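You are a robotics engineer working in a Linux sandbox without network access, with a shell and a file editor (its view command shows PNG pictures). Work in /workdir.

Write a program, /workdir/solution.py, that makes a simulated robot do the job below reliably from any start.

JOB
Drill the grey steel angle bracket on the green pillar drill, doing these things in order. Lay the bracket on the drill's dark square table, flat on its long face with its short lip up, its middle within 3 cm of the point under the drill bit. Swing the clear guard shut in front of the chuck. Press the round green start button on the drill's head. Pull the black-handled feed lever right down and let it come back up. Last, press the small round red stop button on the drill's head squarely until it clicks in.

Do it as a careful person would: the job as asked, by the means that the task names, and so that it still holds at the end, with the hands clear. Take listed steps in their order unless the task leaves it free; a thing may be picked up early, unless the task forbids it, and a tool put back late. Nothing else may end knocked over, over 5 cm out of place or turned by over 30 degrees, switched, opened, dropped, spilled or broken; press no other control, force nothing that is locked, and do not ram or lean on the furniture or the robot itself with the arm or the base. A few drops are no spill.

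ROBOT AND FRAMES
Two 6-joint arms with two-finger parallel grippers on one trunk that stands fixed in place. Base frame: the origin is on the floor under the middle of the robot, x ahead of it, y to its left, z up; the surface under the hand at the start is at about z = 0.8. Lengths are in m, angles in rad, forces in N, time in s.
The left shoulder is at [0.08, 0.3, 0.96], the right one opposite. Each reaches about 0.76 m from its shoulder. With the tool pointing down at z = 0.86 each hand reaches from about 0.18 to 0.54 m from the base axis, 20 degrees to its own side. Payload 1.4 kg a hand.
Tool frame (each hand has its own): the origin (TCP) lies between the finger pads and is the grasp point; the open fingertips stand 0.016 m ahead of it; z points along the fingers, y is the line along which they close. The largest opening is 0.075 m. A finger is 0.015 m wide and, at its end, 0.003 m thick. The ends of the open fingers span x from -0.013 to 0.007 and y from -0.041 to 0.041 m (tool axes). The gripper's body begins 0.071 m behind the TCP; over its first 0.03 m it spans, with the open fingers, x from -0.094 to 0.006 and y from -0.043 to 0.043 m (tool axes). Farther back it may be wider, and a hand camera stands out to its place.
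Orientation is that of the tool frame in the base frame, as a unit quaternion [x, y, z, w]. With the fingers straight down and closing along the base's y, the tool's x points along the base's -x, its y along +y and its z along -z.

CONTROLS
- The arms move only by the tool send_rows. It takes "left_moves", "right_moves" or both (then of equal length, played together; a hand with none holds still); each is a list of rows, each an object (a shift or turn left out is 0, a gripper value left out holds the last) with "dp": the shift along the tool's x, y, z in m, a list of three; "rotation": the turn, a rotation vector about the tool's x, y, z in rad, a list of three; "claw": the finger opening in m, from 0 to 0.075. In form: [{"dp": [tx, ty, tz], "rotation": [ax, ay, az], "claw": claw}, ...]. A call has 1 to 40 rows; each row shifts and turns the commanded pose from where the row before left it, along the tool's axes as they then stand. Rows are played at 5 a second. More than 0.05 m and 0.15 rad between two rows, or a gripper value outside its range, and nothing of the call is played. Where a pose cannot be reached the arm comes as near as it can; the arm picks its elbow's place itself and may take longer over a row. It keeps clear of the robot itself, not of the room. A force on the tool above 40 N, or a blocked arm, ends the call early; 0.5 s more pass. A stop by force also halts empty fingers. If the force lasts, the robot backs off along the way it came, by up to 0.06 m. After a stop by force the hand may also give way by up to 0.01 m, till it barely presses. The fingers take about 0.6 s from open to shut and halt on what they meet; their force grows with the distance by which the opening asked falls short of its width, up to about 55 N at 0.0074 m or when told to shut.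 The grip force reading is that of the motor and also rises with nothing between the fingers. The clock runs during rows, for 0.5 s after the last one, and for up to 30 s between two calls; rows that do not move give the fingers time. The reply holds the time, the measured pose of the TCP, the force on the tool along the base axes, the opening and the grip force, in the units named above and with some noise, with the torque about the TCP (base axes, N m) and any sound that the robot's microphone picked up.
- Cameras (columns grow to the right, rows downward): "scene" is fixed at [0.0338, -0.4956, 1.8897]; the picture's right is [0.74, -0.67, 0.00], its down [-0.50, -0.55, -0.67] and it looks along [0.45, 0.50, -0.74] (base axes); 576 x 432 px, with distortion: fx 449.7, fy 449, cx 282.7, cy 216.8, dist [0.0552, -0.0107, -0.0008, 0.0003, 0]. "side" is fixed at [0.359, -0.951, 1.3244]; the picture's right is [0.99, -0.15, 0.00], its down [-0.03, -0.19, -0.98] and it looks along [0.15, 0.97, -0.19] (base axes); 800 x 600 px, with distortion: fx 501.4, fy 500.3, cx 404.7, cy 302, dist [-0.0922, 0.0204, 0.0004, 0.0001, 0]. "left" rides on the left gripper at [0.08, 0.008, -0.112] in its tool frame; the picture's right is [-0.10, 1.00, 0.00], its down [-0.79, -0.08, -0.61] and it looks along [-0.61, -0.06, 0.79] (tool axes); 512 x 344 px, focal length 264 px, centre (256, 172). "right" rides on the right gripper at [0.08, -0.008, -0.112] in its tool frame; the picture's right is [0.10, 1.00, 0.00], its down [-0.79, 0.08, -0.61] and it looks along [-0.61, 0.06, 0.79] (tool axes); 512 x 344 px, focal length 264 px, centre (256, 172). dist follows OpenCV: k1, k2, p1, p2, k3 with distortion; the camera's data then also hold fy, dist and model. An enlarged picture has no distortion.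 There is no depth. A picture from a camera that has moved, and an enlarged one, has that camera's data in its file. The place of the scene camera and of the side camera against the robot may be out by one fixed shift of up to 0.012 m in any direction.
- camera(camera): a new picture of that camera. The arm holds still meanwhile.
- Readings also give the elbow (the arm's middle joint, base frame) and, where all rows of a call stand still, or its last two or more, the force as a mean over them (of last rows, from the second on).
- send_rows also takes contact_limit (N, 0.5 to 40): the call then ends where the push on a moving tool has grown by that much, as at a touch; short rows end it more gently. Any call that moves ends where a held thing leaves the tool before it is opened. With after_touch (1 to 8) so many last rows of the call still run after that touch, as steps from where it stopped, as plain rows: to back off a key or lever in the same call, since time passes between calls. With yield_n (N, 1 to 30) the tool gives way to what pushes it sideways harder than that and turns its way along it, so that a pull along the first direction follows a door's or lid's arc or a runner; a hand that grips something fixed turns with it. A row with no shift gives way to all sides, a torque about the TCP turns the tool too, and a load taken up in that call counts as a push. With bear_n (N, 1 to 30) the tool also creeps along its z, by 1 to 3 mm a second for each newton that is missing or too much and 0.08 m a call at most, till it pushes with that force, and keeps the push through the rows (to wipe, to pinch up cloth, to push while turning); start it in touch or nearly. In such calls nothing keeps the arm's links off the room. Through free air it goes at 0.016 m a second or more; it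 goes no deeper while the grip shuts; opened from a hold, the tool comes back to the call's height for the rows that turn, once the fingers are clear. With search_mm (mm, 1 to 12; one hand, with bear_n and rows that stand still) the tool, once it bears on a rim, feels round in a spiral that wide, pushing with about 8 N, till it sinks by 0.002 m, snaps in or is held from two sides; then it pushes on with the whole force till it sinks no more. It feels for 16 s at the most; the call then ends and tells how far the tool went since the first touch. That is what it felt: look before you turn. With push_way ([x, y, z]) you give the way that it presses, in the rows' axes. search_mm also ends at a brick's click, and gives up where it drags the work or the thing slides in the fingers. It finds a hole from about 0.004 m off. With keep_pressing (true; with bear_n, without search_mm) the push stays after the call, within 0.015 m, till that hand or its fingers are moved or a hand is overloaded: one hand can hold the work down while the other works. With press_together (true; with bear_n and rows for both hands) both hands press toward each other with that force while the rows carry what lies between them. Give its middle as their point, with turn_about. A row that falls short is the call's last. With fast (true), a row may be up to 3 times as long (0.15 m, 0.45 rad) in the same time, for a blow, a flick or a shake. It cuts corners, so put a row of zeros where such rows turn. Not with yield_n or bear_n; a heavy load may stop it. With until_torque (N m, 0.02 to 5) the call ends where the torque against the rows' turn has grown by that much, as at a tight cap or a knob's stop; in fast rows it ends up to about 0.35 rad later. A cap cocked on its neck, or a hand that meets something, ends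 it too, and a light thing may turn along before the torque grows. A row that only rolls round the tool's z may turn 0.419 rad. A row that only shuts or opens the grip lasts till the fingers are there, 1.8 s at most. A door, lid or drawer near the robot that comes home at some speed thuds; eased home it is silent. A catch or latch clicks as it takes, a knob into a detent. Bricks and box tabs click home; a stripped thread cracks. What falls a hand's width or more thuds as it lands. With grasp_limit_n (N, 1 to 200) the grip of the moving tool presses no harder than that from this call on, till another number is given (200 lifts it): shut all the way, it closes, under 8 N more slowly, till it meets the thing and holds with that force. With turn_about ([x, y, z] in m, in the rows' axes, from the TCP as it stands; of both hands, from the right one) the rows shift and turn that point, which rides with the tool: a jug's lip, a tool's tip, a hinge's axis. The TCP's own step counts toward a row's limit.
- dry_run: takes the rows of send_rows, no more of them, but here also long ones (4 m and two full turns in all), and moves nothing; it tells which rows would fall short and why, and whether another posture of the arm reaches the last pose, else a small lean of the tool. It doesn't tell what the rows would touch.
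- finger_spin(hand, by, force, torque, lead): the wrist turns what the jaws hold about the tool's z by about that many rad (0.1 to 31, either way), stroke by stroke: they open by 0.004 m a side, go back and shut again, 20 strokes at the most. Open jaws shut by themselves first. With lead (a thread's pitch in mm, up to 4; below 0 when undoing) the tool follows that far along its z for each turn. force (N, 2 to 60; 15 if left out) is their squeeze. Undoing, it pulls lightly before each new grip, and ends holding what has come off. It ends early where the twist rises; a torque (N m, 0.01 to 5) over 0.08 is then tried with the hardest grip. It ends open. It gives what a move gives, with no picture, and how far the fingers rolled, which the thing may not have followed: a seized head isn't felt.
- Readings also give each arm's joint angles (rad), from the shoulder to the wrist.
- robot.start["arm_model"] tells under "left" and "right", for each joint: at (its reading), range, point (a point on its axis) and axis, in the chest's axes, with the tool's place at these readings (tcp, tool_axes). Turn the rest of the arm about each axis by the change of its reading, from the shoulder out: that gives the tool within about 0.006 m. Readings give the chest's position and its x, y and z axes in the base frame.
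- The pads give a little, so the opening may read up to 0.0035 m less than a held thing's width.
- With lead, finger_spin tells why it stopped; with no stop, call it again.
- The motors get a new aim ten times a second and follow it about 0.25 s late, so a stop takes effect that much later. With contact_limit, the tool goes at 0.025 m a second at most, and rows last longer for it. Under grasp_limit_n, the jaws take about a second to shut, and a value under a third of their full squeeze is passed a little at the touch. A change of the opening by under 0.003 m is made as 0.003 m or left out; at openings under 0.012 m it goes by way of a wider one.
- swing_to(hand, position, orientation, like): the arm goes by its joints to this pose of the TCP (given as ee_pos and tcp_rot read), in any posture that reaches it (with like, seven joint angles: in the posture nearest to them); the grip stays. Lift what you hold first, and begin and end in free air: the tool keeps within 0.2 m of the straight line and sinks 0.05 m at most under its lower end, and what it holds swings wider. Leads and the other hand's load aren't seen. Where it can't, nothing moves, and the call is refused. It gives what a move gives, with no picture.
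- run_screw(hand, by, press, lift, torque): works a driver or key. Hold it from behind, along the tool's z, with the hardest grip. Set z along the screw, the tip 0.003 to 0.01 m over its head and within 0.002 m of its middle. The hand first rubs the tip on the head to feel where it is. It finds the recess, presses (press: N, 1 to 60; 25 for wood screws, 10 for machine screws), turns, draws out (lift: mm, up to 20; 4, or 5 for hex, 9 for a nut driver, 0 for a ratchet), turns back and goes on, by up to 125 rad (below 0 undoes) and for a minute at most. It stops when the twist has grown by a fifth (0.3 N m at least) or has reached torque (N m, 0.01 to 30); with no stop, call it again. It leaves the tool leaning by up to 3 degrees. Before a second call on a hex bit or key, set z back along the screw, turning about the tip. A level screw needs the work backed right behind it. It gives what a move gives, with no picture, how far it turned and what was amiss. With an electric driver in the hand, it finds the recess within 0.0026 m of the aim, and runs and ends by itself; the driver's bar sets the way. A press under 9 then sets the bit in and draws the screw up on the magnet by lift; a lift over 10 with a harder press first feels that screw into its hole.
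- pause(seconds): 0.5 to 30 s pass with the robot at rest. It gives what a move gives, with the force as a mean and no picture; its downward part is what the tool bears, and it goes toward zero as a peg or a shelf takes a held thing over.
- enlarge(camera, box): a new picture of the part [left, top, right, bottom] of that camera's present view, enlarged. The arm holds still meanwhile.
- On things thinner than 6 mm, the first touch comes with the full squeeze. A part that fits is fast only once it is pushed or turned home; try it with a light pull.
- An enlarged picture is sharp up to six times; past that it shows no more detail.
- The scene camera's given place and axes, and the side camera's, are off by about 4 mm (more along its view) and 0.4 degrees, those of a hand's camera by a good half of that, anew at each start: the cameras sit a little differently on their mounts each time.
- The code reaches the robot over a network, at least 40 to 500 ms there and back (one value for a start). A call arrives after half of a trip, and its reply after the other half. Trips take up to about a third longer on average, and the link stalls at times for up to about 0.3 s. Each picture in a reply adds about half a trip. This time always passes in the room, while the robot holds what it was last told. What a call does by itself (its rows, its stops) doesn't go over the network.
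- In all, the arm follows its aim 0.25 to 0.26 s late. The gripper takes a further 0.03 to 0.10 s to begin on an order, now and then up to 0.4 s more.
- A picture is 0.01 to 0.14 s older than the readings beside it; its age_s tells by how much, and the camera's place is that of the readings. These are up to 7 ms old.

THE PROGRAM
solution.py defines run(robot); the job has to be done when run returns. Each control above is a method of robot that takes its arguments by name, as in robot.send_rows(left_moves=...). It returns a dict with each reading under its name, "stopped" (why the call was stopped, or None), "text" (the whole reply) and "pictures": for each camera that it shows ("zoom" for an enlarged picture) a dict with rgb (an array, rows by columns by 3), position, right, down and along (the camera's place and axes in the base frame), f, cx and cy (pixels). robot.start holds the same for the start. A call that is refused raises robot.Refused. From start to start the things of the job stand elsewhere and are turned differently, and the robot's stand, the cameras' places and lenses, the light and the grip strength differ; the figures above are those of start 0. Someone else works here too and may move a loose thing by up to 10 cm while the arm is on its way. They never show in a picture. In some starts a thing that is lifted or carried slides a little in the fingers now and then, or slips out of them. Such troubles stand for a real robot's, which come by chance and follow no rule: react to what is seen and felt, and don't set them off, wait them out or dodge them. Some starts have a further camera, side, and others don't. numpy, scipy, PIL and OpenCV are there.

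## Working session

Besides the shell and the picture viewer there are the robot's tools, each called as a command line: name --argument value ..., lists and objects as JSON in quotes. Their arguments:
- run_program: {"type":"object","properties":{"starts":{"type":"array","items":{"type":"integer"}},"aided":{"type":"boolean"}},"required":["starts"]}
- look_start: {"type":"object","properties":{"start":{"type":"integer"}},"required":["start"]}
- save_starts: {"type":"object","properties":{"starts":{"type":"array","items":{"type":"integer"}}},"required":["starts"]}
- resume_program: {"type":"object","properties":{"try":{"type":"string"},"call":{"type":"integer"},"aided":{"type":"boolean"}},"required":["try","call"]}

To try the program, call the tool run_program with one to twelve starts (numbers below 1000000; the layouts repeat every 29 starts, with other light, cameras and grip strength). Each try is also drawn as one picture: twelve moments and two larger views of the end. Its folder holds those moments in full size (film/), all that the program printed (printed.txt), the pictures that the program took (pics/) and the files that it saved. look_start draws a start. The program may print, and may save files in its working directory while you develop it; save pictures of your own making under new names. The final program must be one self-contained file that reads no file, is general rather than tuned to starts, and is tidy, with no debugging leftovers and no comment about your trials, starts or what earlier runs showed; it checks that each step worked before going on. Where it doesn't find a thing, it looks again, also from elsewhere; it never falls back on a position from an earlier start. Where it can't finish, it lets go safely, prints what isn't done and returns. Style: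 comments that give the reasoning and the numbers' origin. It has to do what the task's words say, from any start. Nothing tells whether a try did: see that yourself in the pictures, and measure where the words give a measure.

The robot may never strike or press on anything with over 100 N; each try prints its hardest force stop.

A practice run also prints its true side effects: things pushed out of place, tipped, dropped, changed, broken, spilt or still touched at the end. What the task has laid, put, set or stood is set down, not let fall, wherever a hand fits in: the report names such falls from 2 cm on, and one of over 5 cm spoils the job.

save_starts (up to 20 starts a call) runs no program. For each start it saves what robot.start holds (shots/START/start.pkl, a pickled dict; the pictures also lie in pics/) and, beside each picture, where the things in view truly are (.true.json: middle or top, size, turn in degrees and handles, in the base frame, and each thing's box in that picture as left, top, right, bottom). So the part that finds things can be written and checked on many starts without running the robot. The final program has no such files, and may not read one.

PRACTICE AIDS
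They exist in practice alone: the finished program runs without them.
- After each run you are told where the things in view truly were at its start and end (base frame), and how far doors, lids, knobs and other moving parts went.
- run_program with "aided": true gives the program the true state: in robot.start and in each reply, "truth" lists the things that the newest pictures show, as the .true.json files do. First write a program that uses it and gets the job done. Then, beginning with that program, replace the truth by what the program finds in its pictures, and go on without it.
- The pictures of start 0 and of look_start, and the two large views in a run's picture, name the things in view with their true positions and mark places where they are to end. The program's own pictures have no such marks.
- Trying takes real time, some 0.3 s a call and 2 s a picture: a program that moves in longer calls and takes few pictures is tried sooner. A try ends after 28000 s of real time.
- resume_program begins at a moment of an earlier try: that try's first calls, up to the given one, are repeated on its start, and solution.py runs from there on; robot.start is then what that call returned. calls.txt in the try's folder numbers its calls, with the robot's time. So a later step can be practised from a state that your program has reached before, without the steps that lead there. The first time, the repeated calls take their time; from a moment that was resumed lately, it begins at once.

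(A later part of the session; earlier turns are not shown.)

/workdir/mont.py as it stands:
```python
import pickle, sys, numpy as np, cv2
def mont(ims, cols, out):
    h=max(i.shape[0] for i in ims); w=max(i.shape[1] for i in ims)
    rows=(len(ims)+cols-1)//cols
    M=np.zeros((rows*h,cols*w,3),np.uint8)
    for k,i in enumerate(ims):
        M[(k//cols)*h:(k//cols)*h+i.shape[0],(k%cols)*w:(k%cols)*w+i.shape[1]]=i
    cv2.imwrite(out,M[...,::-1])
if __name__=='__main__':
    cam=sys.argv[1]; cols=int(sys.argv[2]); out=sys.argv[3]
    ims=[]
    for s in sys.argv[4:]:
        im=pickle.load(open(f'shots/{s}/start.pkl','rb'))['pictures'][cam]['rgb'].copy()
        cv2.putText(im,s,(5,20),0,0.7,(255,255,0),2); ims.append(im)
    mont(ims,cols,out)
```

View /workdir/v/a.png

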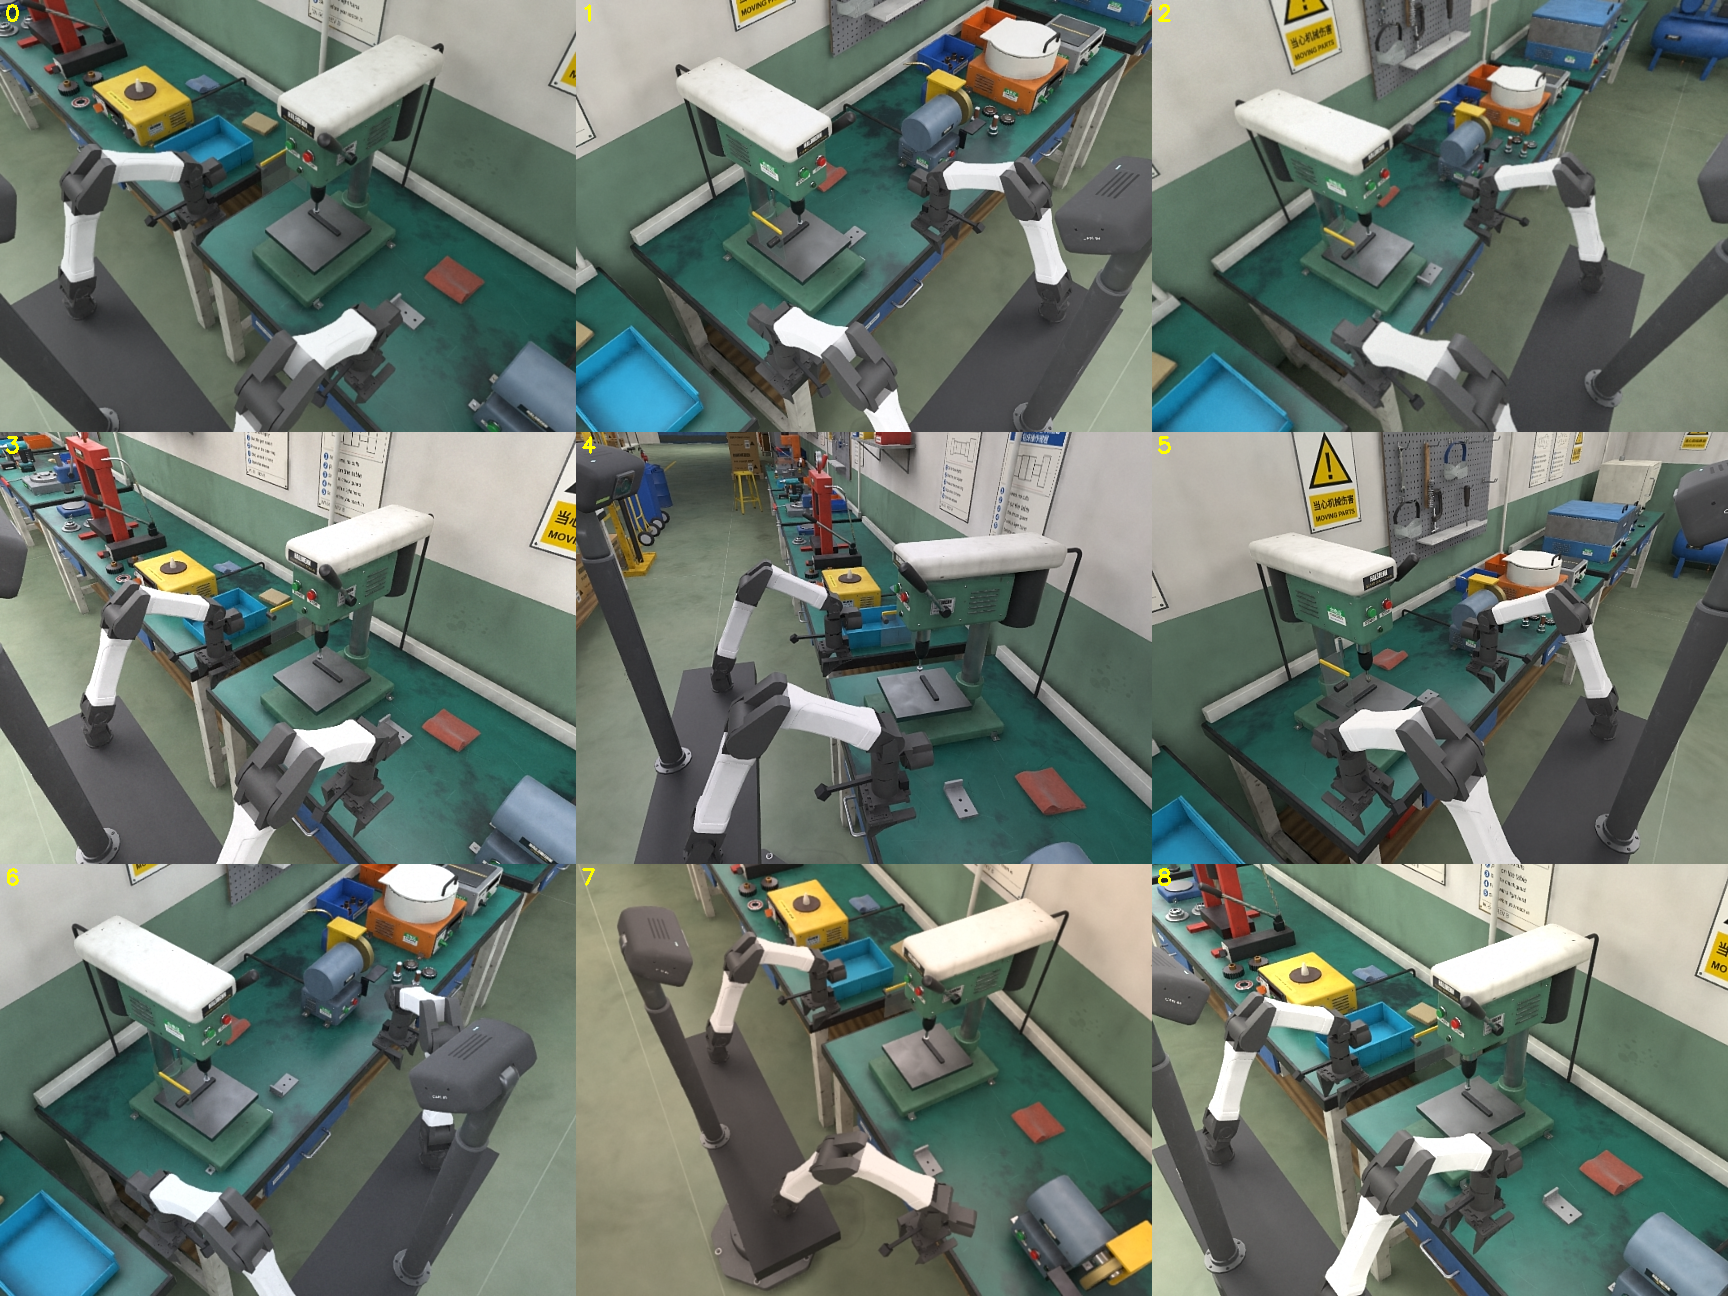

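View /workdir/v/b.png

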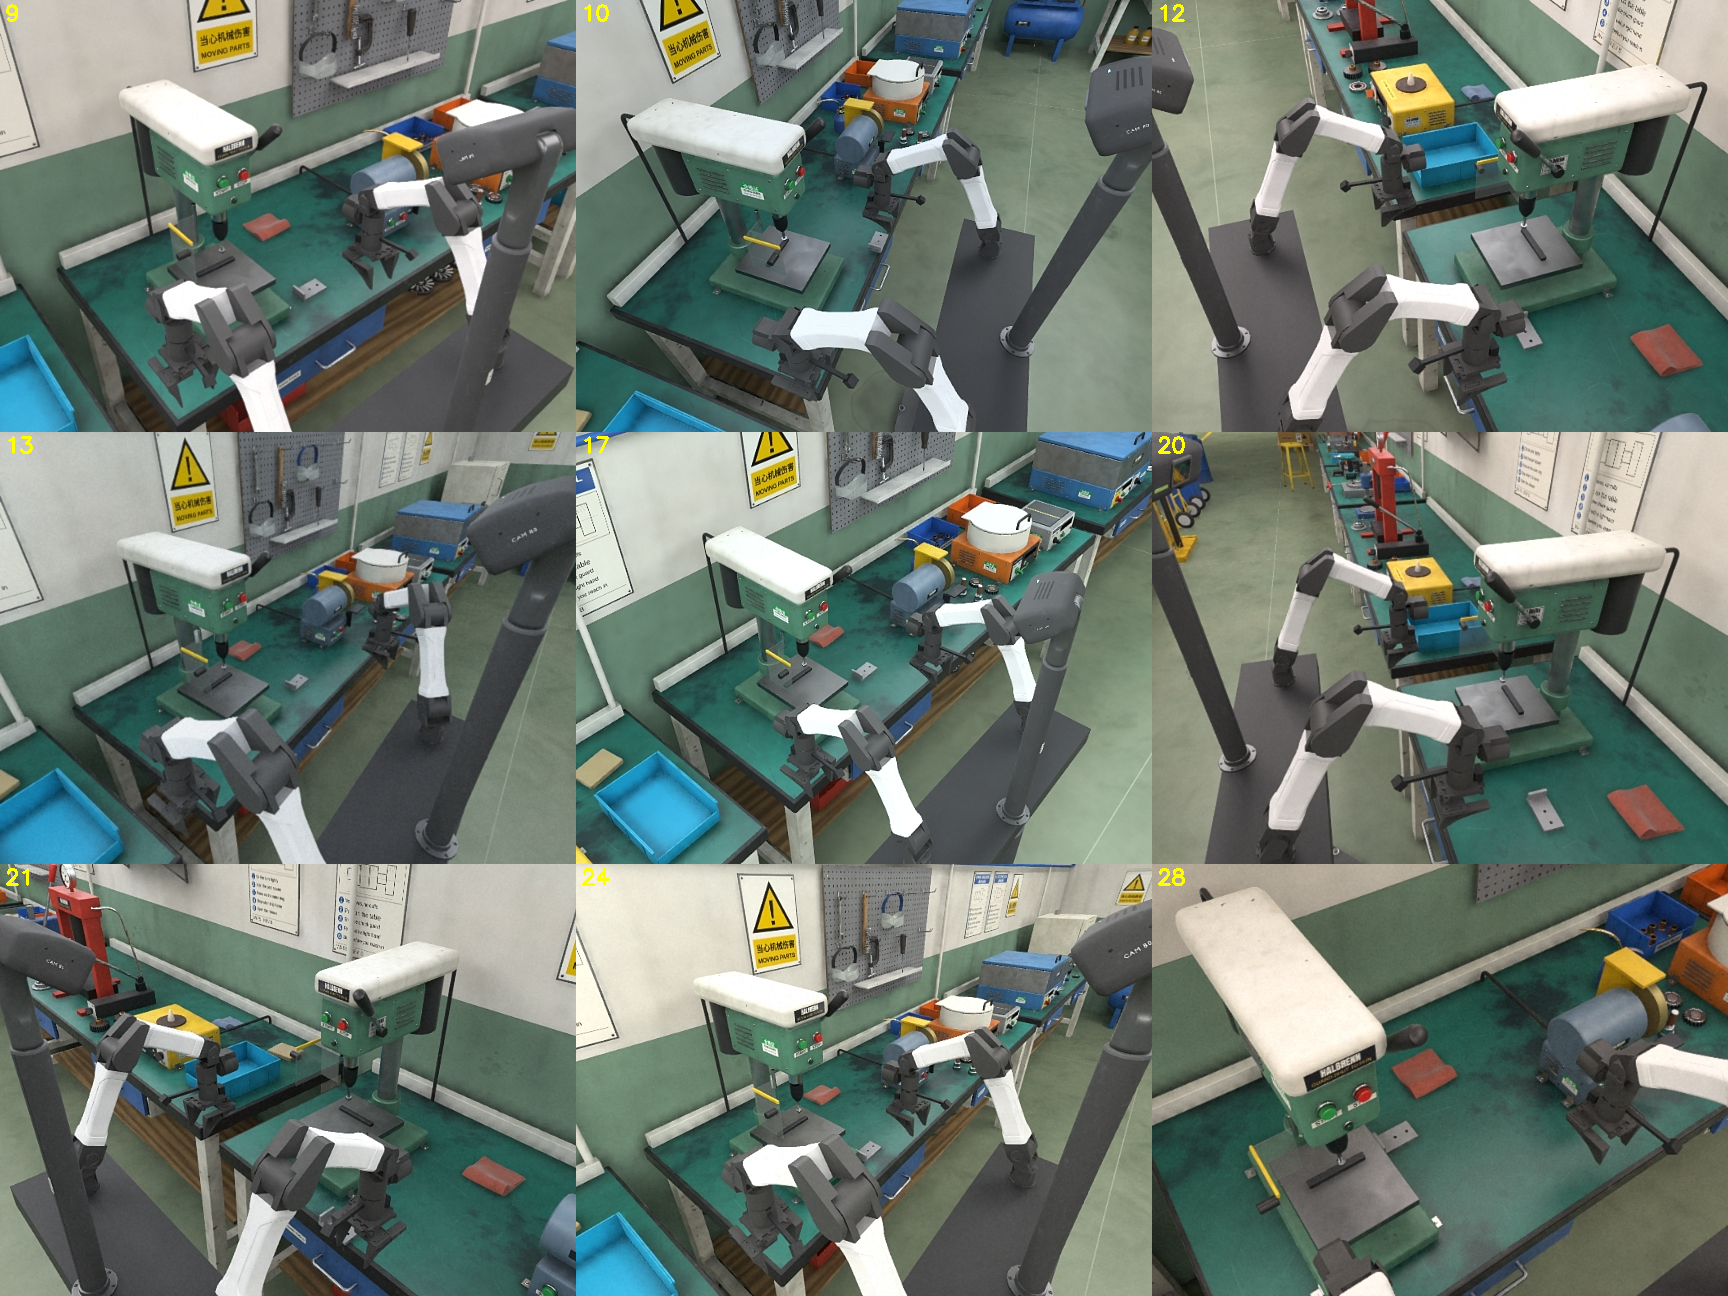

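View /workdir/v/c.png

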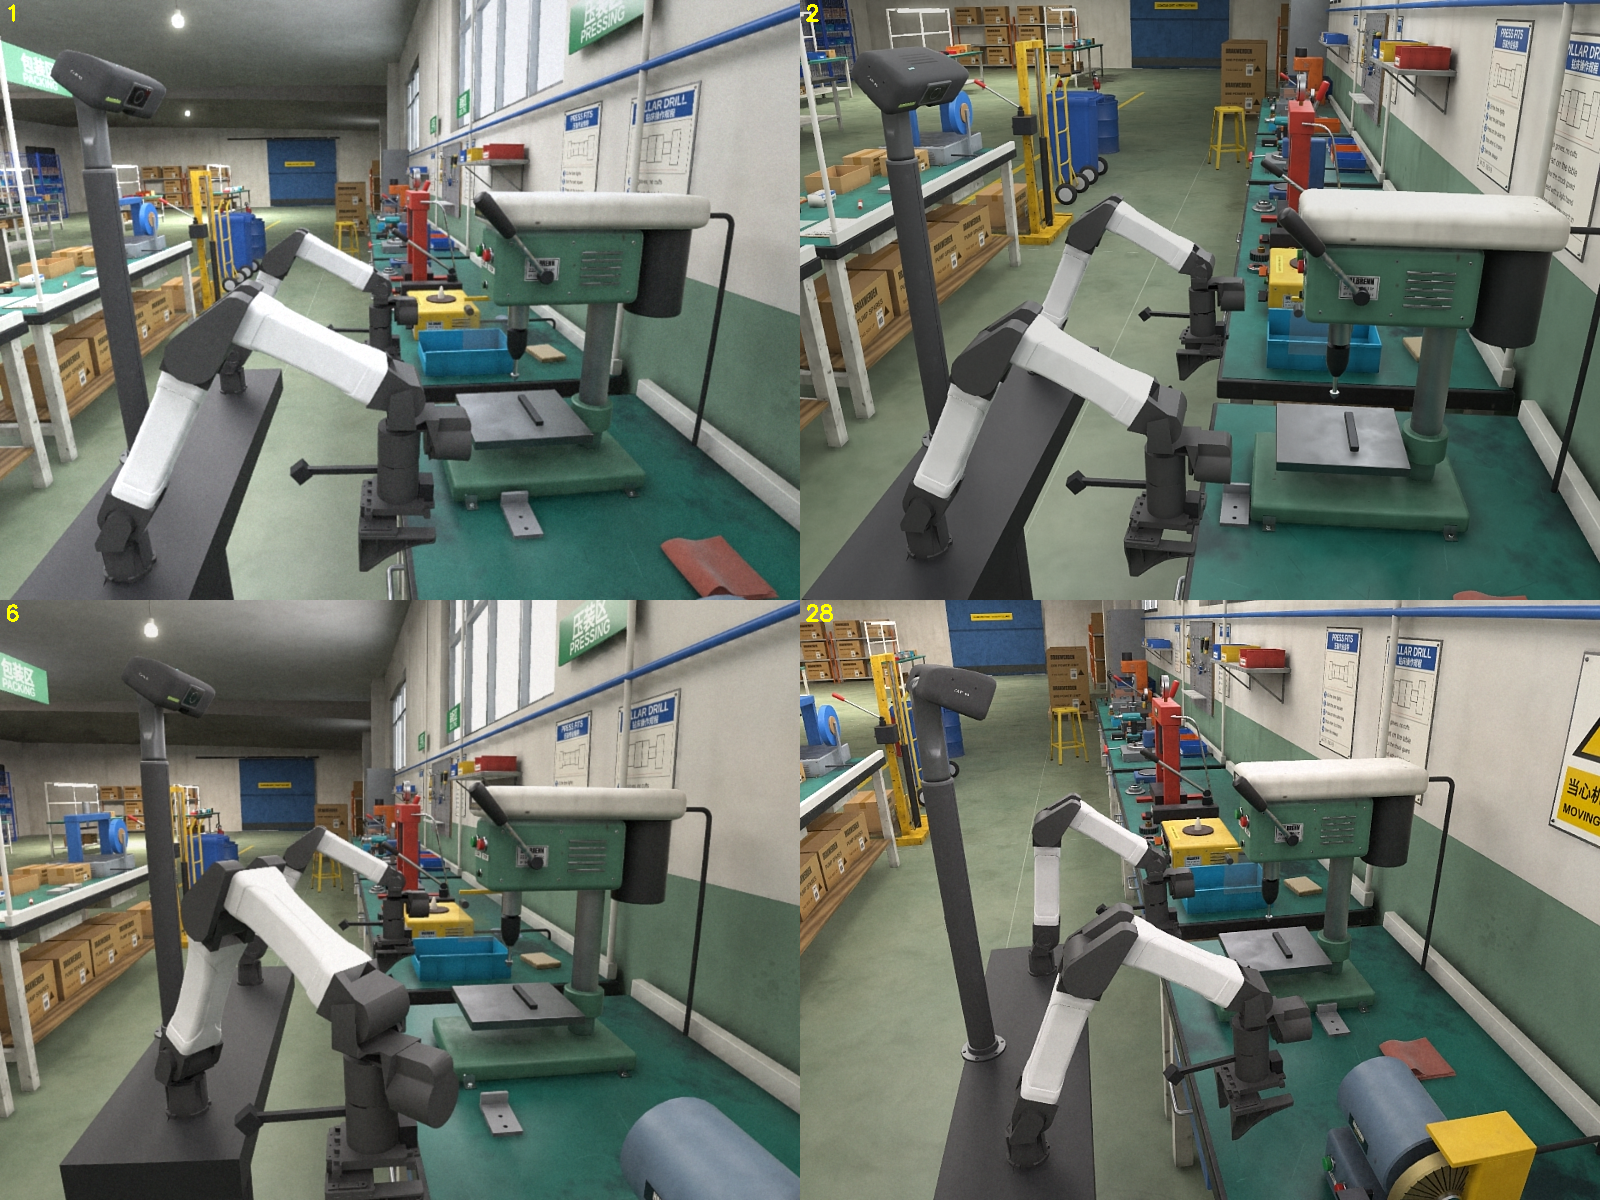

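```bash
cd /workdir; cat > solution.py <<'E'
import pickle, numpy as np
def proj(c,p):
    d=np.array(p)-c['position']; z=d@c['along']
    return np.array([c['cx']+c['f']*(d@c['right'])/z, c['cy']+c['f']*(d@c['down'])/z])
def run(robot):
    T={t['name']:t for t in robot.start['truth']}
    D=np.array(T['drill table']['top'])
    out=[]
    for cam in ('scene','side'):
        c=robot.start['pictures'][cam]
        for p,h in ((D+[0,0,0.2],0.3),(D+[-0.03,0,0.33],0.13),(D+[0,0.03,0.1],0.15),(np.array(T['engine bracket']['centre']),0.08)):
            u=proj(c,p); r=h*c['f']/((p-c['position'])@c['along'])
            box=[int(u[0]-r*4/3),int(u[1]-r),int(u[0]+r*4/3),int(u[1]+r)]
            try:
                o=robot.enlarge(camera=cam,box=box)
                z=o['pictures']['zoom']; print(box,{k:(v if k!='rgb' else v.shape) for k,v in z.items()}, o['time'])
                out.append(z)
            except robot.Refused as e: print('refused',e)
    print(o['text'])
    pickle.dump(out,open('zooms.pkl','wb'))
    import os; print(os.getcwd(), os.listdir('.'), os.path.exists('/workdir/mont.py'))
E
```

```text
(no output)
```

run_program --starts '[4,28]' --aided true

```text
start 4: the program crashed; ended at 0 s after 1 calls; force stops 0; side effects: none; picture: runs/003_start4/film.png
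truly, at the start (base frame, m): engine bracket middle [0.654, -0.258, 0.815], turned 90.0 degrees; drill table top [0.65, 0.05, 0.92], turned -90.0 degrees; chuck guard middle [0.633, 0.167, 1.076], turned to 90.0 degrees (shut 0.0, open 100.0); pillar drill start button middle [0.576, 0.078, 1.25], slid to -0.0 (shut 0.0, open 0.004); drill feed lever middle [0.591, -0.039, 1.305], turned to -0.0 degrees (shut 0.0, open 100.0); pillar drill stop button middle [0.576, 0.022, 1.25], slid to -0.0 (shut 0.0, open 0.004); wire wheel start button middle [0.581, -0.56, 0.86], slid to -0.0 (shut 0.0, open 0.004); hand tools drawer middle [0.603, -0.15, 0.659], slid to 0.0 (shut 0.0, open 0.359); wire wheel stop button middle [0.581, -0.615, 0.86], slid to -0.0 (shut 0.0, open 0.004); drill chuck middle [0.65, 0.05, 1.069], turned to 0.0 degrees (shut 0.0, open 360.0); pressed parts bin middle [0.67, 0.62, 0.84], turned -90.0 degrees; drill quill middle [0.65, 0.05, 1.143], slid to -0.0 (shut 0.0, open 0.08)
truly, at the end (base frame, m): engine bracket middle [0.654, -0.258, 0.815], turned 90.0 degrees; drill table top [0.65, 0.05, 0.92], turned -90.0 degrees; chuck guard middle [0.633, 0.167, 1.076], turned to 90.0 degrees (shut 0.0, open 100.0); pillar drill start button middle [0.576, 0.078, 1.25], slid to -0.0 (shut 0.0, open 0.004); drill feed lever middle [0.591, -0.039, 1.305], turned to -0.0 degrees (shut 0.0, open 100.0); pillar drill stop button middle [0.576, 0.022, 1.25], slid to -0.0 (shut 0.0, open 0.004); wire wheel start button middle [0.581, -0.56, 0.86], slid to -0.0 (shut 0.0, open 0.004); hand tools drawer middle [0.603, -0.15, 0.659], slid to 0.0 (shut 0.0, open 0.359); wire wheel stop button middle [0.581, -0.615, 0.86], slid to -0.0 (shut 0.0, open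 0.004); drill chuck middle [0.65, 0.05, 1.069], turned to 0.0 degrees (shut 0.0, open 360.0); pressed parts bin middle [0.67, 0.62, 0.84], turned -90.0 degrees; drill quill middle [0.65, 0.05, 1.143], slid to -0.0 (shut 0.0, open 0.08)
truly, parts that move: chuck guard turns from 0 (shut) to 100 (open) degrees: 90 at the start, 90 to 90 on the way, 90 at the end; pillar drill start button slides from 0 (shut) to 4 (open) mm: -0 at the start, -0 to -0 on the way, -0 at the end; drill feed lever turns from 0 (shut) to 100 (open) degrees: -0 at the start, -0 to -0 on the way, -0 at the end; pillar drill stop button slides from 0 (shut) to 4 (open) mm: -0 at the start, -0 to -0 on the way, -0 at the end; wire wheel start button slides from 0 (shut) to 4 (open) mm: -0 at the start, -0 to -0 on the way, -0 at the end; hand tools drawer slides from 0 (shut) to 359 (open) mm: 0 at the start, 0 to 0 on the way, 0 at the end; wire wheel stop button slides from 0 (shut) to 4 (open) mm: -0 at the start, -0 to -0 on the way, -0 at the end; drill chuck turns from 0 (shut) to 360 (open) degrees: 0 at the start, 0 to 0 on the way, 0 at the end
Traceback (most recent call last):
  File "solution.py", line 16, in run
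    z=o['pictures']['zoom']; print(box,{k:(v if k!='rgb' else v.shape) for k,v in z.items()}, o['time'])
                                                                                              ~^^^^^^^^
KeyError: 'time'

start 28: the program crashed; ended at 1 s after 2 calls; force stops 0; side effects: none; picture: runs/003_start28/film.png
truly, at the start (base frame, m): engine bracket middle [0.712, 0.03, 0.815], turned 90.0 degrees; drill table top [0.6, 0.2, 0.92], turned -90.0 degrees; chuck guard middle [0.583, 0.317, 1.076], turned to 90.0 degrees (shut 0.0, open 100.0); pillar drill start button middle [0.526, 0.228, 1.25], slid to -0.0 (shut 0.0, open 0.004); drill feed lever middle [0.541, 0.111, 1.305], turned to -0.0 degrees (shut 0.0, open 100.0); pillar drill stop button middle [0.526, 0.172, 1.25], slid to -0.0 (shut 0.0, open 0.004); wire wheel start button middle [0.531, -0.41, 0.86], slid to -0.0 (shut 0.0, open 0.004); wire wheel stop button middle [0.531, -0.465, 0.86], slid to -0.0 (shut 0.0, open 0.004); drill chuck middle [0.6, 0.2, 1.069], turned to 0.0 degrees (shut 0.0, open 360.0); wire brush wheel middle [0.62, -0.58, 0.96], turned to 0.0 degrees (shut 0.0, open 360.0); drill quill middle [0.6, 0.2, 1.143], slid to -0.0 (shut 0.0, open 0.08); hand tools drawer middle [0.553, 0.0, 0.659], slid to 0.0 (shut 0.0, open 0.359)
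truly, at the end (base frame, m): engine bracket middle [0.712, 0.03, 0.815], turned 90.0 degrees; drill table top [0.6, 0.2, 0.92], turned -90.0 degrees; chuck guard middle [0.583, 0.317, 1.076], turned to 90.0 degrees (shut 0.0, open 100.0); pillar drill start button middle [0.526, 0.228, 1.25], slid to -0.0 (shut 0.0, open 0.004); drill feed lever middle [0.541, 0.111, 1.305], turned to -0.0 degrees (shut 0.0, open 100.0); pillar drill stop button middle [0.526, 0.172, 1.25], slid to -0.0 (shut 0.0, open 0.004); wire wheel start button middle [0.531, -0.41, 0.86], slid to -0.0 (shut 0.0, open 0.004); wire wheel stop button middle [0.531, -0.465, 0.86], slid to -0.0 (shut 0.0, open 0.004); drill chuck middle [0.6, 0.2, 1.069], turned to 0.0 degrees (shut 0.0, open 360.0); wire brush wheel middle [0.62, -0.58, 0.96], turned to 0.0 degrees (shut 0.0, open 360.0); drill quill middle [0.6, 0.2, 1.143], slid to -0.0 (shut 0.0, open 0.08); hand tools drawer middle [0.553, 0.0, 0.659], slid to 0.0 (shut 0.0, open 0.359)
truly, parts that move: chuck guard turns from 0 (shut) to 100 (open) degrees: 90 at the start, 90 to 90 on the way, 90 at the end; pillar drill start button slides from 0 (shut) to 4 (open) mm: -0 at the start, -0 to -0 on the way, -0 at the end; drill feed lever turns from 0 (shut) to 100 (open) degrees: -0 at the start, -0 to -0 on the way, -0 at the end; pillar drill stop button slides from 0 (shut) to 4 (open) mm: -0 at the start, -0 to -0 on the way, -0 at the end; wire wheel start button slides from 0 (shut) to 4 (open) mm: -0 at the start, -0 to -0 on the way, -0 at the end; wire wheel stop button slides from 0 (shut) to 4 (open) mm: -0 at the start, -0 to -0 on the way, -0 at the end; drill chuck turns from 0 (shut) to 360 (open) degrees: 0 at the start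, 0 to 0 on the way, 0 at the end; wire brush wheel turns from 0 (shut) to 360 (open) degrees: 0 at the start, 0 to 0 on the way, 0 at the end
refused -57 is not a number from 0 to 576
Traceback (most recent call last):
  File "solution.py", line 16, in run
    z=o['pictures']['zoom']; print(box,{k:(v if k!='rgb' else v.shape) for k,v in z.items()}, o['time'])
                                                                                              ~^^^^^^^^
KeyError: 'time'
```

```bash
cd /workdir; sed -i "s/, o\['time'\])/)/; s/box=\[int(u\[0\]-r\*4\/3),int(u\[1\]-r),int(u\[0\]+r\*4\/3),int(u\[1\]+r)\]/H,W=c['rgb'].shape[:2]; box=[max(0,int(u[0]-r*4\/3)),max(0,int(u[1]-r)),min(W,int(u[0]+r*4\/3)),min(H,int(u[1]+r))]/" solution.py; grep -n box= solution.py
```

```text
13:            H,W=c['rgb'].shape[:2]; box=[max(0,int(u[0]-r*4/3)),max(0,int(u[1]-r)),min(W,int(u[0]+r*4/3)),min(H,int(u[1]+r))]
15:                o=robot.enlarge(camera=cam,box=box)
```

run_program --starts '[2]' --aided true

```text
start 2: the program ran to its end; ended at 6 s after 8 calls; force stops 0; side effects: none; picture: runs/004_start2/film.png
truly, at the start (base frame, m): engine bracket middle [0.532, -0.088, 0.815], turned 90.0 degrees; drill table top [0.7, 0.0, 0.92], turned -90.0 degrees; chuck guard middle [0.683, 0.117, 1.076], turned to 90.0 degrees (shut 0.0, open 100.0); pillar drill start button middle [0.626, 0.028, 1.25], slid to -0.0 (shut 0.0, open 0.004); drill feed lever middle [0.641, -0.089, 1.305], turned to -0.0 degrees (shut 0.0, open 100.0); pillar drill stop button middle [0.626, -0.028, 1.25], slid to -0.0 (shut 0.0, open 0.004); hand tools drawer middle [0.653, -0.2, 0.659], slid to 0.0 (shut 0.0, open 0.359); pressed parts bin middle [0.72,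 0.57, 0.84], turned -90.0 degrees
truly, at the end (base frame, m): engine bracket middle [0.532, -0.088, 0.815], turned 90.0 degrees; drill table top [0.7, 0.0, 0.92], turned -90.0 degrees; chuck guard middle [0.683, 0.117, 1.076], turned to 90.0 degrees (shut 0.0, open 100.0); pillar drill start button middle [0.626, 0.028, 1.25], slid to -0.0 (shut 0.0, open 0.004); drill feed lever middle [0.641, -0.089, 1.305], turned to -0.0 degrees (shut 0.0, open 100.0); pillar drill stop button middle [0.626, -0.028, 1.25], slid to -0.0 (shut 0.0, open 0.004); hand tools drawer middle [0.653, -0.2, 0.659], slid to 0.0 (shut 0.0, open 0.359); pressed parts bin middle [0.72, 0.57, 0.84], turned -90.0 degrees
truly, parts that move: chuck guard turns from 0 (shut) to 100 (open) degrees: 90 at the start, 90 to 90 on the way, 90 at the end; pillar drill start button slides from 0 (shut) to 4 (open) mm: -0 at the start, -0 to -0 on the way, -0 at the end; drill feed lever turns from 0 (shut) to 100 (open) degrees: -0 at the start, -0 to -0 on the way, -0 at the end; pillar drill stop button slides from 0 (shut) to 4 (open) mm: -0 at the start, -0 to -0 on the way, -0 at the end; hand tools drawer slides from 0 (shut) to 359 (open) mm: 0 at the start, 0 to 0 on the way, 0 at the end; wire wheel start button slides from 0 (shut) to 4 (open) mm: -0 at the start, -0 to -0 on the way, -0 at the end; wire wheel stop button slides from 0 (shut) to 4 (open) mm: -0 at the start, -0 to -0 on the way, -0 at the end
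[72, 100, 351, 309] {'position': array([0.1518, 0.4972, 1.8033]), 'right': array([-0.8494, -0.5277,  0.    ]), 'down': array([-0.3781,  0.6087, -0.6975]), 'along': array([ 0.3681, -0.5925, -0.7166]), 'f': 719.1, 'cx': 433.3, 'cy': 242.7, 'age_s': 0.076, 'rgb': (435, 576, 3)}
[145, 122, 280, 223] {'position': array([0.1518, 0.4972, 1.8033]), 'right': array([-0.8494, -0.5277,  0.    ]), 'down': array([-0.3781,  0.6087, -0.6975]), 'along': array([ 0.3681, -0.5925, -0.7166]), 'f': 1477.4, 'cx': 587.5, 'cy': 407.4, 'age_s': 0.082, 'rgb': (435, 576, 3)}
[144, 185, 276, 284] {'position': array([0.1518, 0.4972, 1.8033]), 'right': array([-0.8494, -0.5277,  0.    ]), 'down': array([-0.3781,  0.6087, -0.6975]), 'along': array([ 0.3681, -0.5925, -0.7166]), 'f': 1509.9, 'cx': 604.9, 'cy': 139.7, 'age_s': 0.088, 'rgb': (435, 576, 3)}
[247, 248, 309, 294] {'position': array([0.1518, 0.4972, 1.8033]), 'right': array([-0.8494, -0.5277,  0.    ]), 'down': array([-0.3781,  0.6087, -0.6975]), 'along': array([ 0.3681, -0.5925, -0.7166]), 'f': 3193.3, 'cx': 331.8, 'cy': -286.3, 'age_s': 0.084, 'rgb': (435, 576, 3)}
[308, 161, 775, 511] {'position': array([ 0.5696, -1.1203,  1.6408]), 'right': array([0.9955, 0.0946, 0.    ]), 'down': array([ 0.0362, -0.3809, -0.9239]), 'along': array([-0.0874,  0.9198, -0.3826]), 'f': 1182.6, 'cx': 163.0, 'cy': 241.9, 'age_s': 0.086, 'rgb': (602, 800, 3)}
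[424, 185, 634, 343] {'position': array([ 0.5696, -1.1203,  1.6408]), 'right': array([0.9955, 0.0946, 0.    ]), 'down': array([ 0.0362, -0.3809, -0.9239]), 'along': array([-0.0874,  0.9198, -0.3826]), 'f': 2671.1, 'cx': -72.3, 'cy': 445.9, 'age_s': 0.082, 'rgb': (602, 800, 3)}
[426, 296, 647, 462] {'position': array([ 0.5696, -1.1203,  1.6408]), 'right': array([0.9955, 0.0946, 0.    ]), 'down': array([ 0.0362, -0.3809, -0.9239]), 'along': array([-0.0874,  0.9198, -0.3826]), 'f': 2531.6, 'cx': -75.8, 'cy': 22.0, 'age_s': 0.098, 'rgb': (602, 800, 3)}
[378, 463, 498, 553] {'position': array([ 0.5696, -1.1203,  1.6408]), 'right': array([0.9955, 0.0946, 0.    ]), 'down': array([ 0.0362, -0.3809, -0.9239]), 'along': array([-0.0874,  0.9198, -0.3826]), 'f': 4618.6, 'cx': 180.9, 'cy': -1053.1, 'age_s': 0.084, 'rgb': (602, 800, 3)}
6.50 times; it has an f, cx and cy of its own
/workdir/runs/004_start2 ['.link', 'zooms.pkl', 'solution.py', 'printed.txt', 'pics'] True
```

```bash
cd /workdir; ls runs/004_start2 runs/004_start2/pics; python3 -c "
import pickle
from mont import mont
z=pickle.load(open('runs/004_start2/zooms.pkl','rb'))
mont([i['rgb'] for i in z[4:]],2,'v/a.png'); mont([i['rgb'] for i in z[:4]],2,'v/b.png')"
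```

```text
runs/004_start2:
calls.txt
film
film.png
pics
printed.txt
solution.py
zooms.pkl

runs/004_start2/pics:
000_left.json
000_left.png
000_right.json
000_right.png
000_scene.json
000_scene.png
000_side.json
000_side.png
001_zoom.json
001_zoom.png
002_zoom.json
002_zoom.png
003_zoom.json
003_zoom.png
004_zoom.json
004_zoom.png
005_zoom.json
005_zoom.png
006_zoom.json
006_zoom.png
007_zoom.json
007_zoom.png
008_zoom.json
008_zoom.png
```

View /workdir/v/a.png

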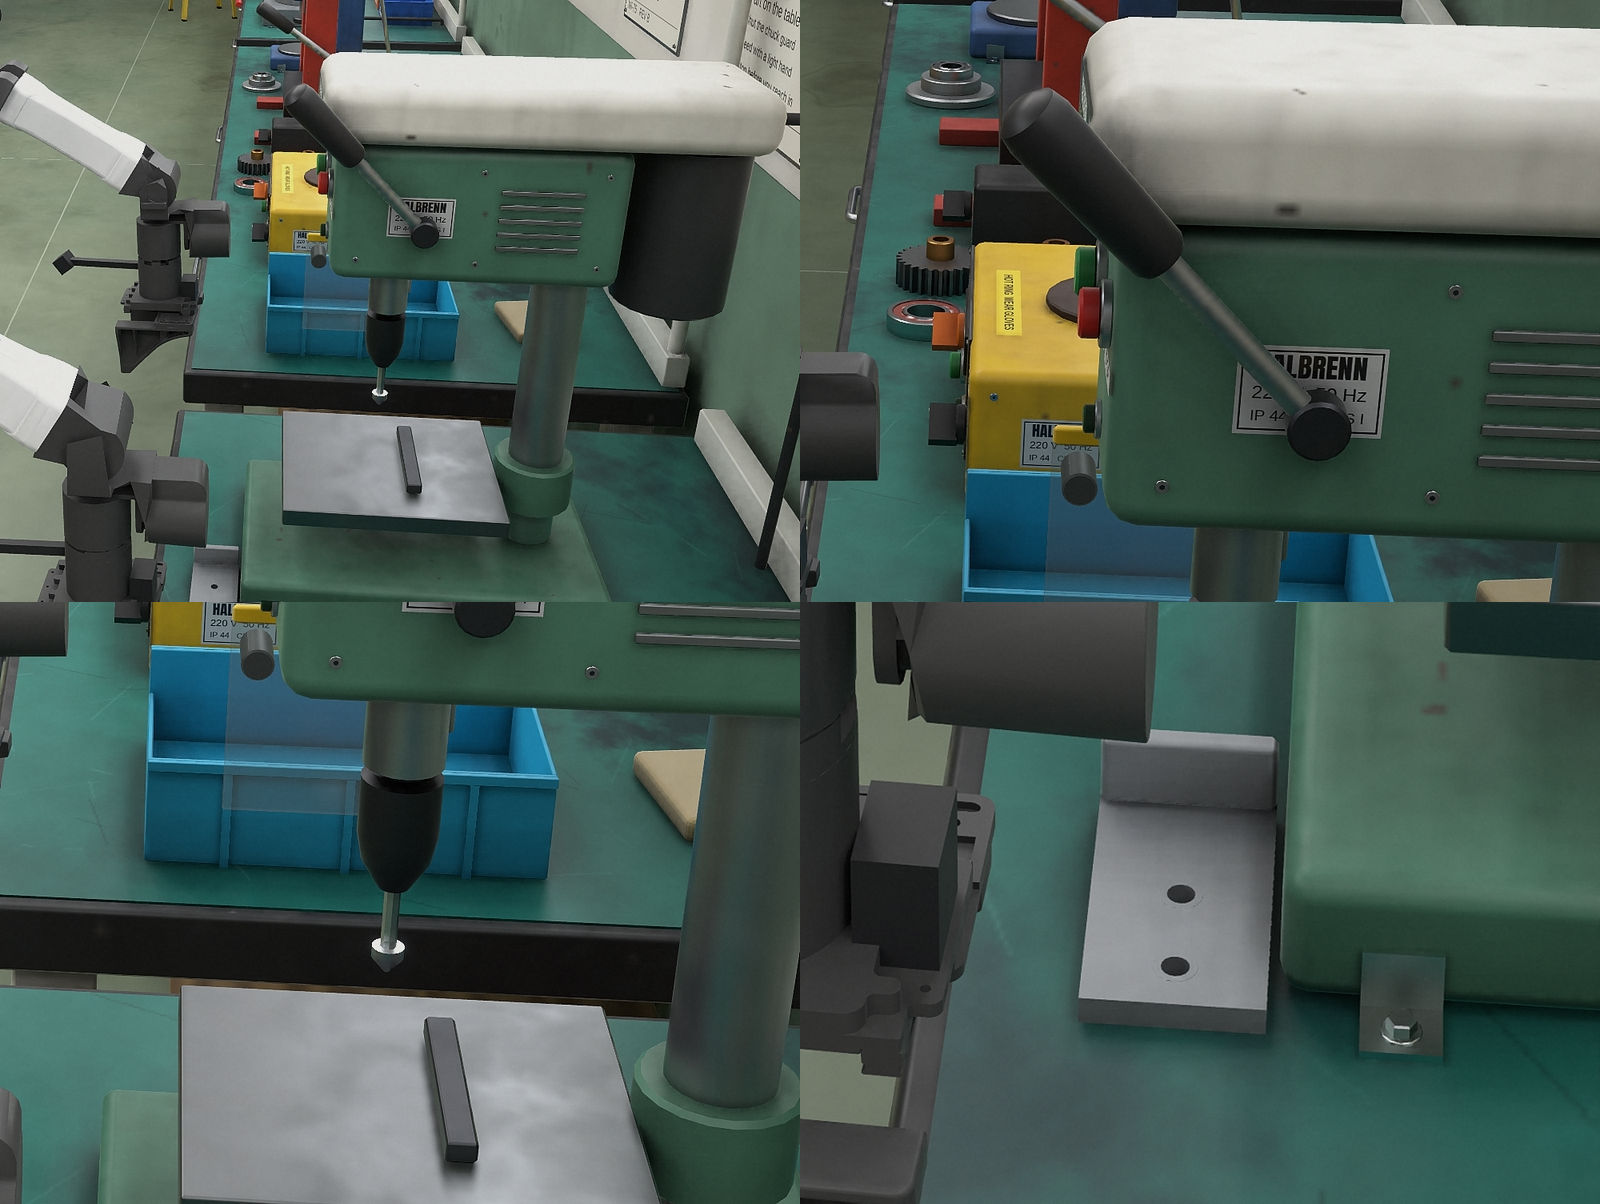

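View /workdir/v/b.png

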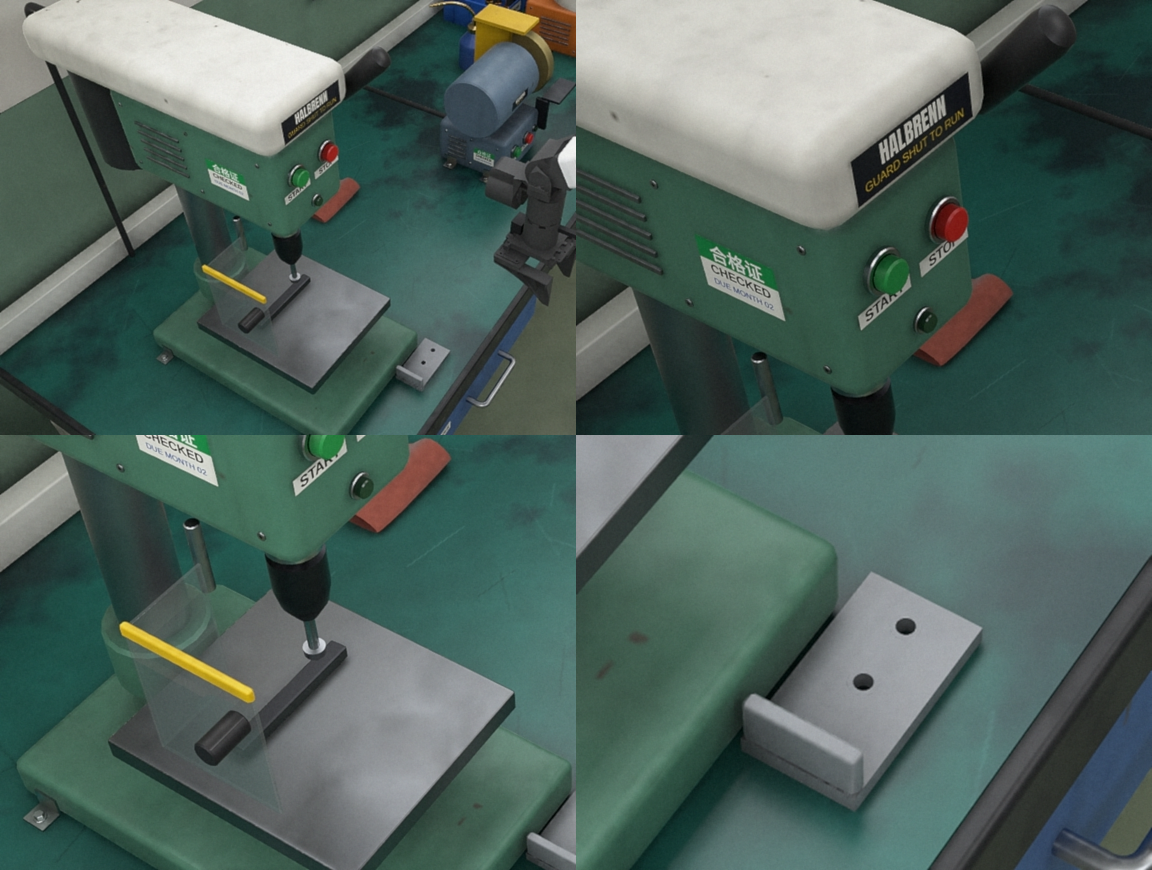

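```bash
cd /workdir; cat > meas.py <<'E'
import pickle, numpy as np
np.set_printoptions(precision=4,suppress=True)
z=pickle.load(open('runs/004_start2/zooms.pkl','rb'))
D=np.array([0.7,0,0.92])
def ray(c,u):
    d=c['along']+c['right']*(u[0]-c['cx'])/c['f']+c['down']*(u[1]-c['cy'])/c['f']; return c['position'],d/np.linalg.norm(d)
def A(u): # side montage
    k=4+(u[0]>=800)+2*(u[1]>=602); return ray(z[k],(u[0]%800,u[1]%602))
def B(u):
    k=(u[0]>=576)+2*(u[1]>=435); return ray(z[k],(u[0]%576,u[1]%435))
def tri(*rs):
    M=0;b=0
    for o,d in rs:
        P=np.eye(3)-np.outer(d,d); M=M+P; b=b+P@o
    p=np.linalg.solve(M,b); return p-D, round(float(np.linalg.norm(np.cross(p-o,d))),4)
def pl(r,ax,v):
    o,d=r; return o+d*((v+D[ax])-o[ax])/d[ax]-D
print('stop',tri(A((1079,312)),B((954,224))))
print('start',tri(A((1076,269)),B((893,277))))
print('lamp',tri(A((1085,418)),B((929,323))))
print('tab FR',tri(A((283,510)),B((515,691))))
print('tab FL',tri(A((284,411)),B((314,387))))
print('tab BL',tri(A((480,421)),B((109,741))))
print('tab FR bot',tri(A((283,524)),B((513,709))))
print('tab BR',pl(A((510,523)),2,0))
print('fence R front top',tri(A((447,1146)),B((347,650))), 'back',tri(A((478,1147)),B((334,641))), pl(A((447,1162)),2,0), pl(A((425,1018)),2,0.008))
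print('bit disc',tri(A((388,947)),B((315,648))),'tip',pl(A((387,972)),1,0),'chuck bot',pl(A((392,888)),1,0),'chuck top',pl(A((401,780)),1,0), pl(A((358,800)),1,0))
print('yellow front',tri(A((1055,432)),B((253,696))),'yellow back',pl(B((123,626)),2,0.205))
print('knob near end',tri(A((1080,488)),B((243,719))),'far',pl(B((208,749)),2,0.18))
print('pane bottom',tri(A((223,808)),B((280,806))))
print('lever end',tri(A((1020,108)),B((1066,22))),'hub',pl(A((1320,430)),1,-0.105), 'grip start',pl(A((1162,262)),1,-0.094))
print('head bottom front R',pl(A((1108,520)),1,-0.06),'top',pl(A((1105,232)),1,-0.06),'back',pl(A((616,286)),1,-0.06))
print('label corners',[pl(B(u),0,-0.075) for u in ((851,162),(968,73),(973,114),(859,208))])
print('START',[pl(B(u),0,-0.07) for u in ((859,316),(911,273),(911,288),(861,331))],'STOP',[pl(B(u),0,-0.07) for u in ((920,265),(921,277),(967,239))])
print('base', pl(A((1282,985)),2,-0.12), pl(B((836,590)),2,-0.12), pl(B((18,765)),2,-0.08),tri(A((1284,900)),B((836,548))))
print('bracket', [tri(A(a),B(b)) for a,b in (((1079,997),(982,626)),((1267,1009),(871,571)),((1079,1021),(980,646)),((1101,735),(862,750)),((1277,741),(745,695)))])
E
python3 meas.py
```

```text
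stop (array([-0.0814, -0.0209,  0.3327]), 0.0009)
start (array([-0.0814,  0.0358,  0.3331]), 0.0008)
lamp (array([-0.0753,  0.0066,  0.2723]), 0.0005)
tab FR (array([-0.1027, -0.0926, -0.0003]), 0.0012)
tab FL (array([-0.1026,  0.103 ,  0.0014]), 0.0004)
tab BL (array([ 0.1254,  0.1051, -0.0003]), 0.0005)
tab FR bot (array([-0.1018, -0.0898, -0.0196]), 0.0013)
tab BR [ 0.1249 -0.0945  0.    ]
fence R front top (array([ 0.026 , -0.0516,  0.0096]), 0.0005) back (array([ 0.0403, -0.053 ,  0.0106]), 0.0) [ 0.0263 -0.0516  0.    ] [0.0255 0.0703 0.008 ]
bit disc (array([-0.0038,  0.0069,  0.0861]), 0.0003) tip [-0.0043  0.      0.0755] chuck bot [-0.0052  0.      0.123 ] chuck top [-0.005   0.      0.1821] [-0.0248  0.      0.1704]
yellow front (array([-0.0841,  0.1327,  0.2137]), 0.0001) yellow back [0.0257 0.1276 0.205 ]
knob near end (array([-0.07  ,  0.1329,  0.1836]), 0.0002) far [-0.0649  0.1588  0.18  ]
pane bottom (array([-0.0825,  0.1302,  0.0997]), 0.003)
lever end (array([-0.114 , -0.0959,  0.4415]), 0.0017) hub [ 0.0129 -0.105   0.3148] grip start [-0.0536 -0.094   0.3803]
head bottom front R [-0.0668 -0.06    0.2517] top [-0.075  -0.06    0.3812] back [ 0.202  -0.06    0.2513]
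label corners [array([-0.075 ,  0.0462,  0.4177]), array([-0.075 , -0.0549,  0.4162]), array([-0.075 , -0.0553,  0.3884]), array([-0.075 ,  0.0465,  0.3876])]
START [array([-0.07  ,  0.0571,  0.3149]), array([-0.07  ,  0.0103,  0.313 ]), array([-0.07  ,  0.0122,  0.3027]), array([-0.07  ,  0.0579,  0.3038])] STOP [array([-0.07  ,  0.0017,  0.313 ]), array([-0.07  ,  0.0025,  0.3042]), array([-0.07  , -0.0426,  0.3021])]
base [-0.1445 -0.1067 -0.12  ] [-0.1348 -0.1155 -0.12  ] [ 0.2308  0.1252 -0.08  ] (array([-0.1416, -0.1116, -0.0863]), 0.0032)
bracket [(array([-0.1965, -0.1258, -0.1117]), 0.002), (array([-0.1465, -0.1255, -0.112 ]), 0.0017), (array([-0.1968, -0.1236, -0.1216]), 0.0018), (array([-0.1963, -0.0422, -0.0888]), 0.0024), (array([-0.147 , -0.0398, -0.0892]), 0.0021)]
```

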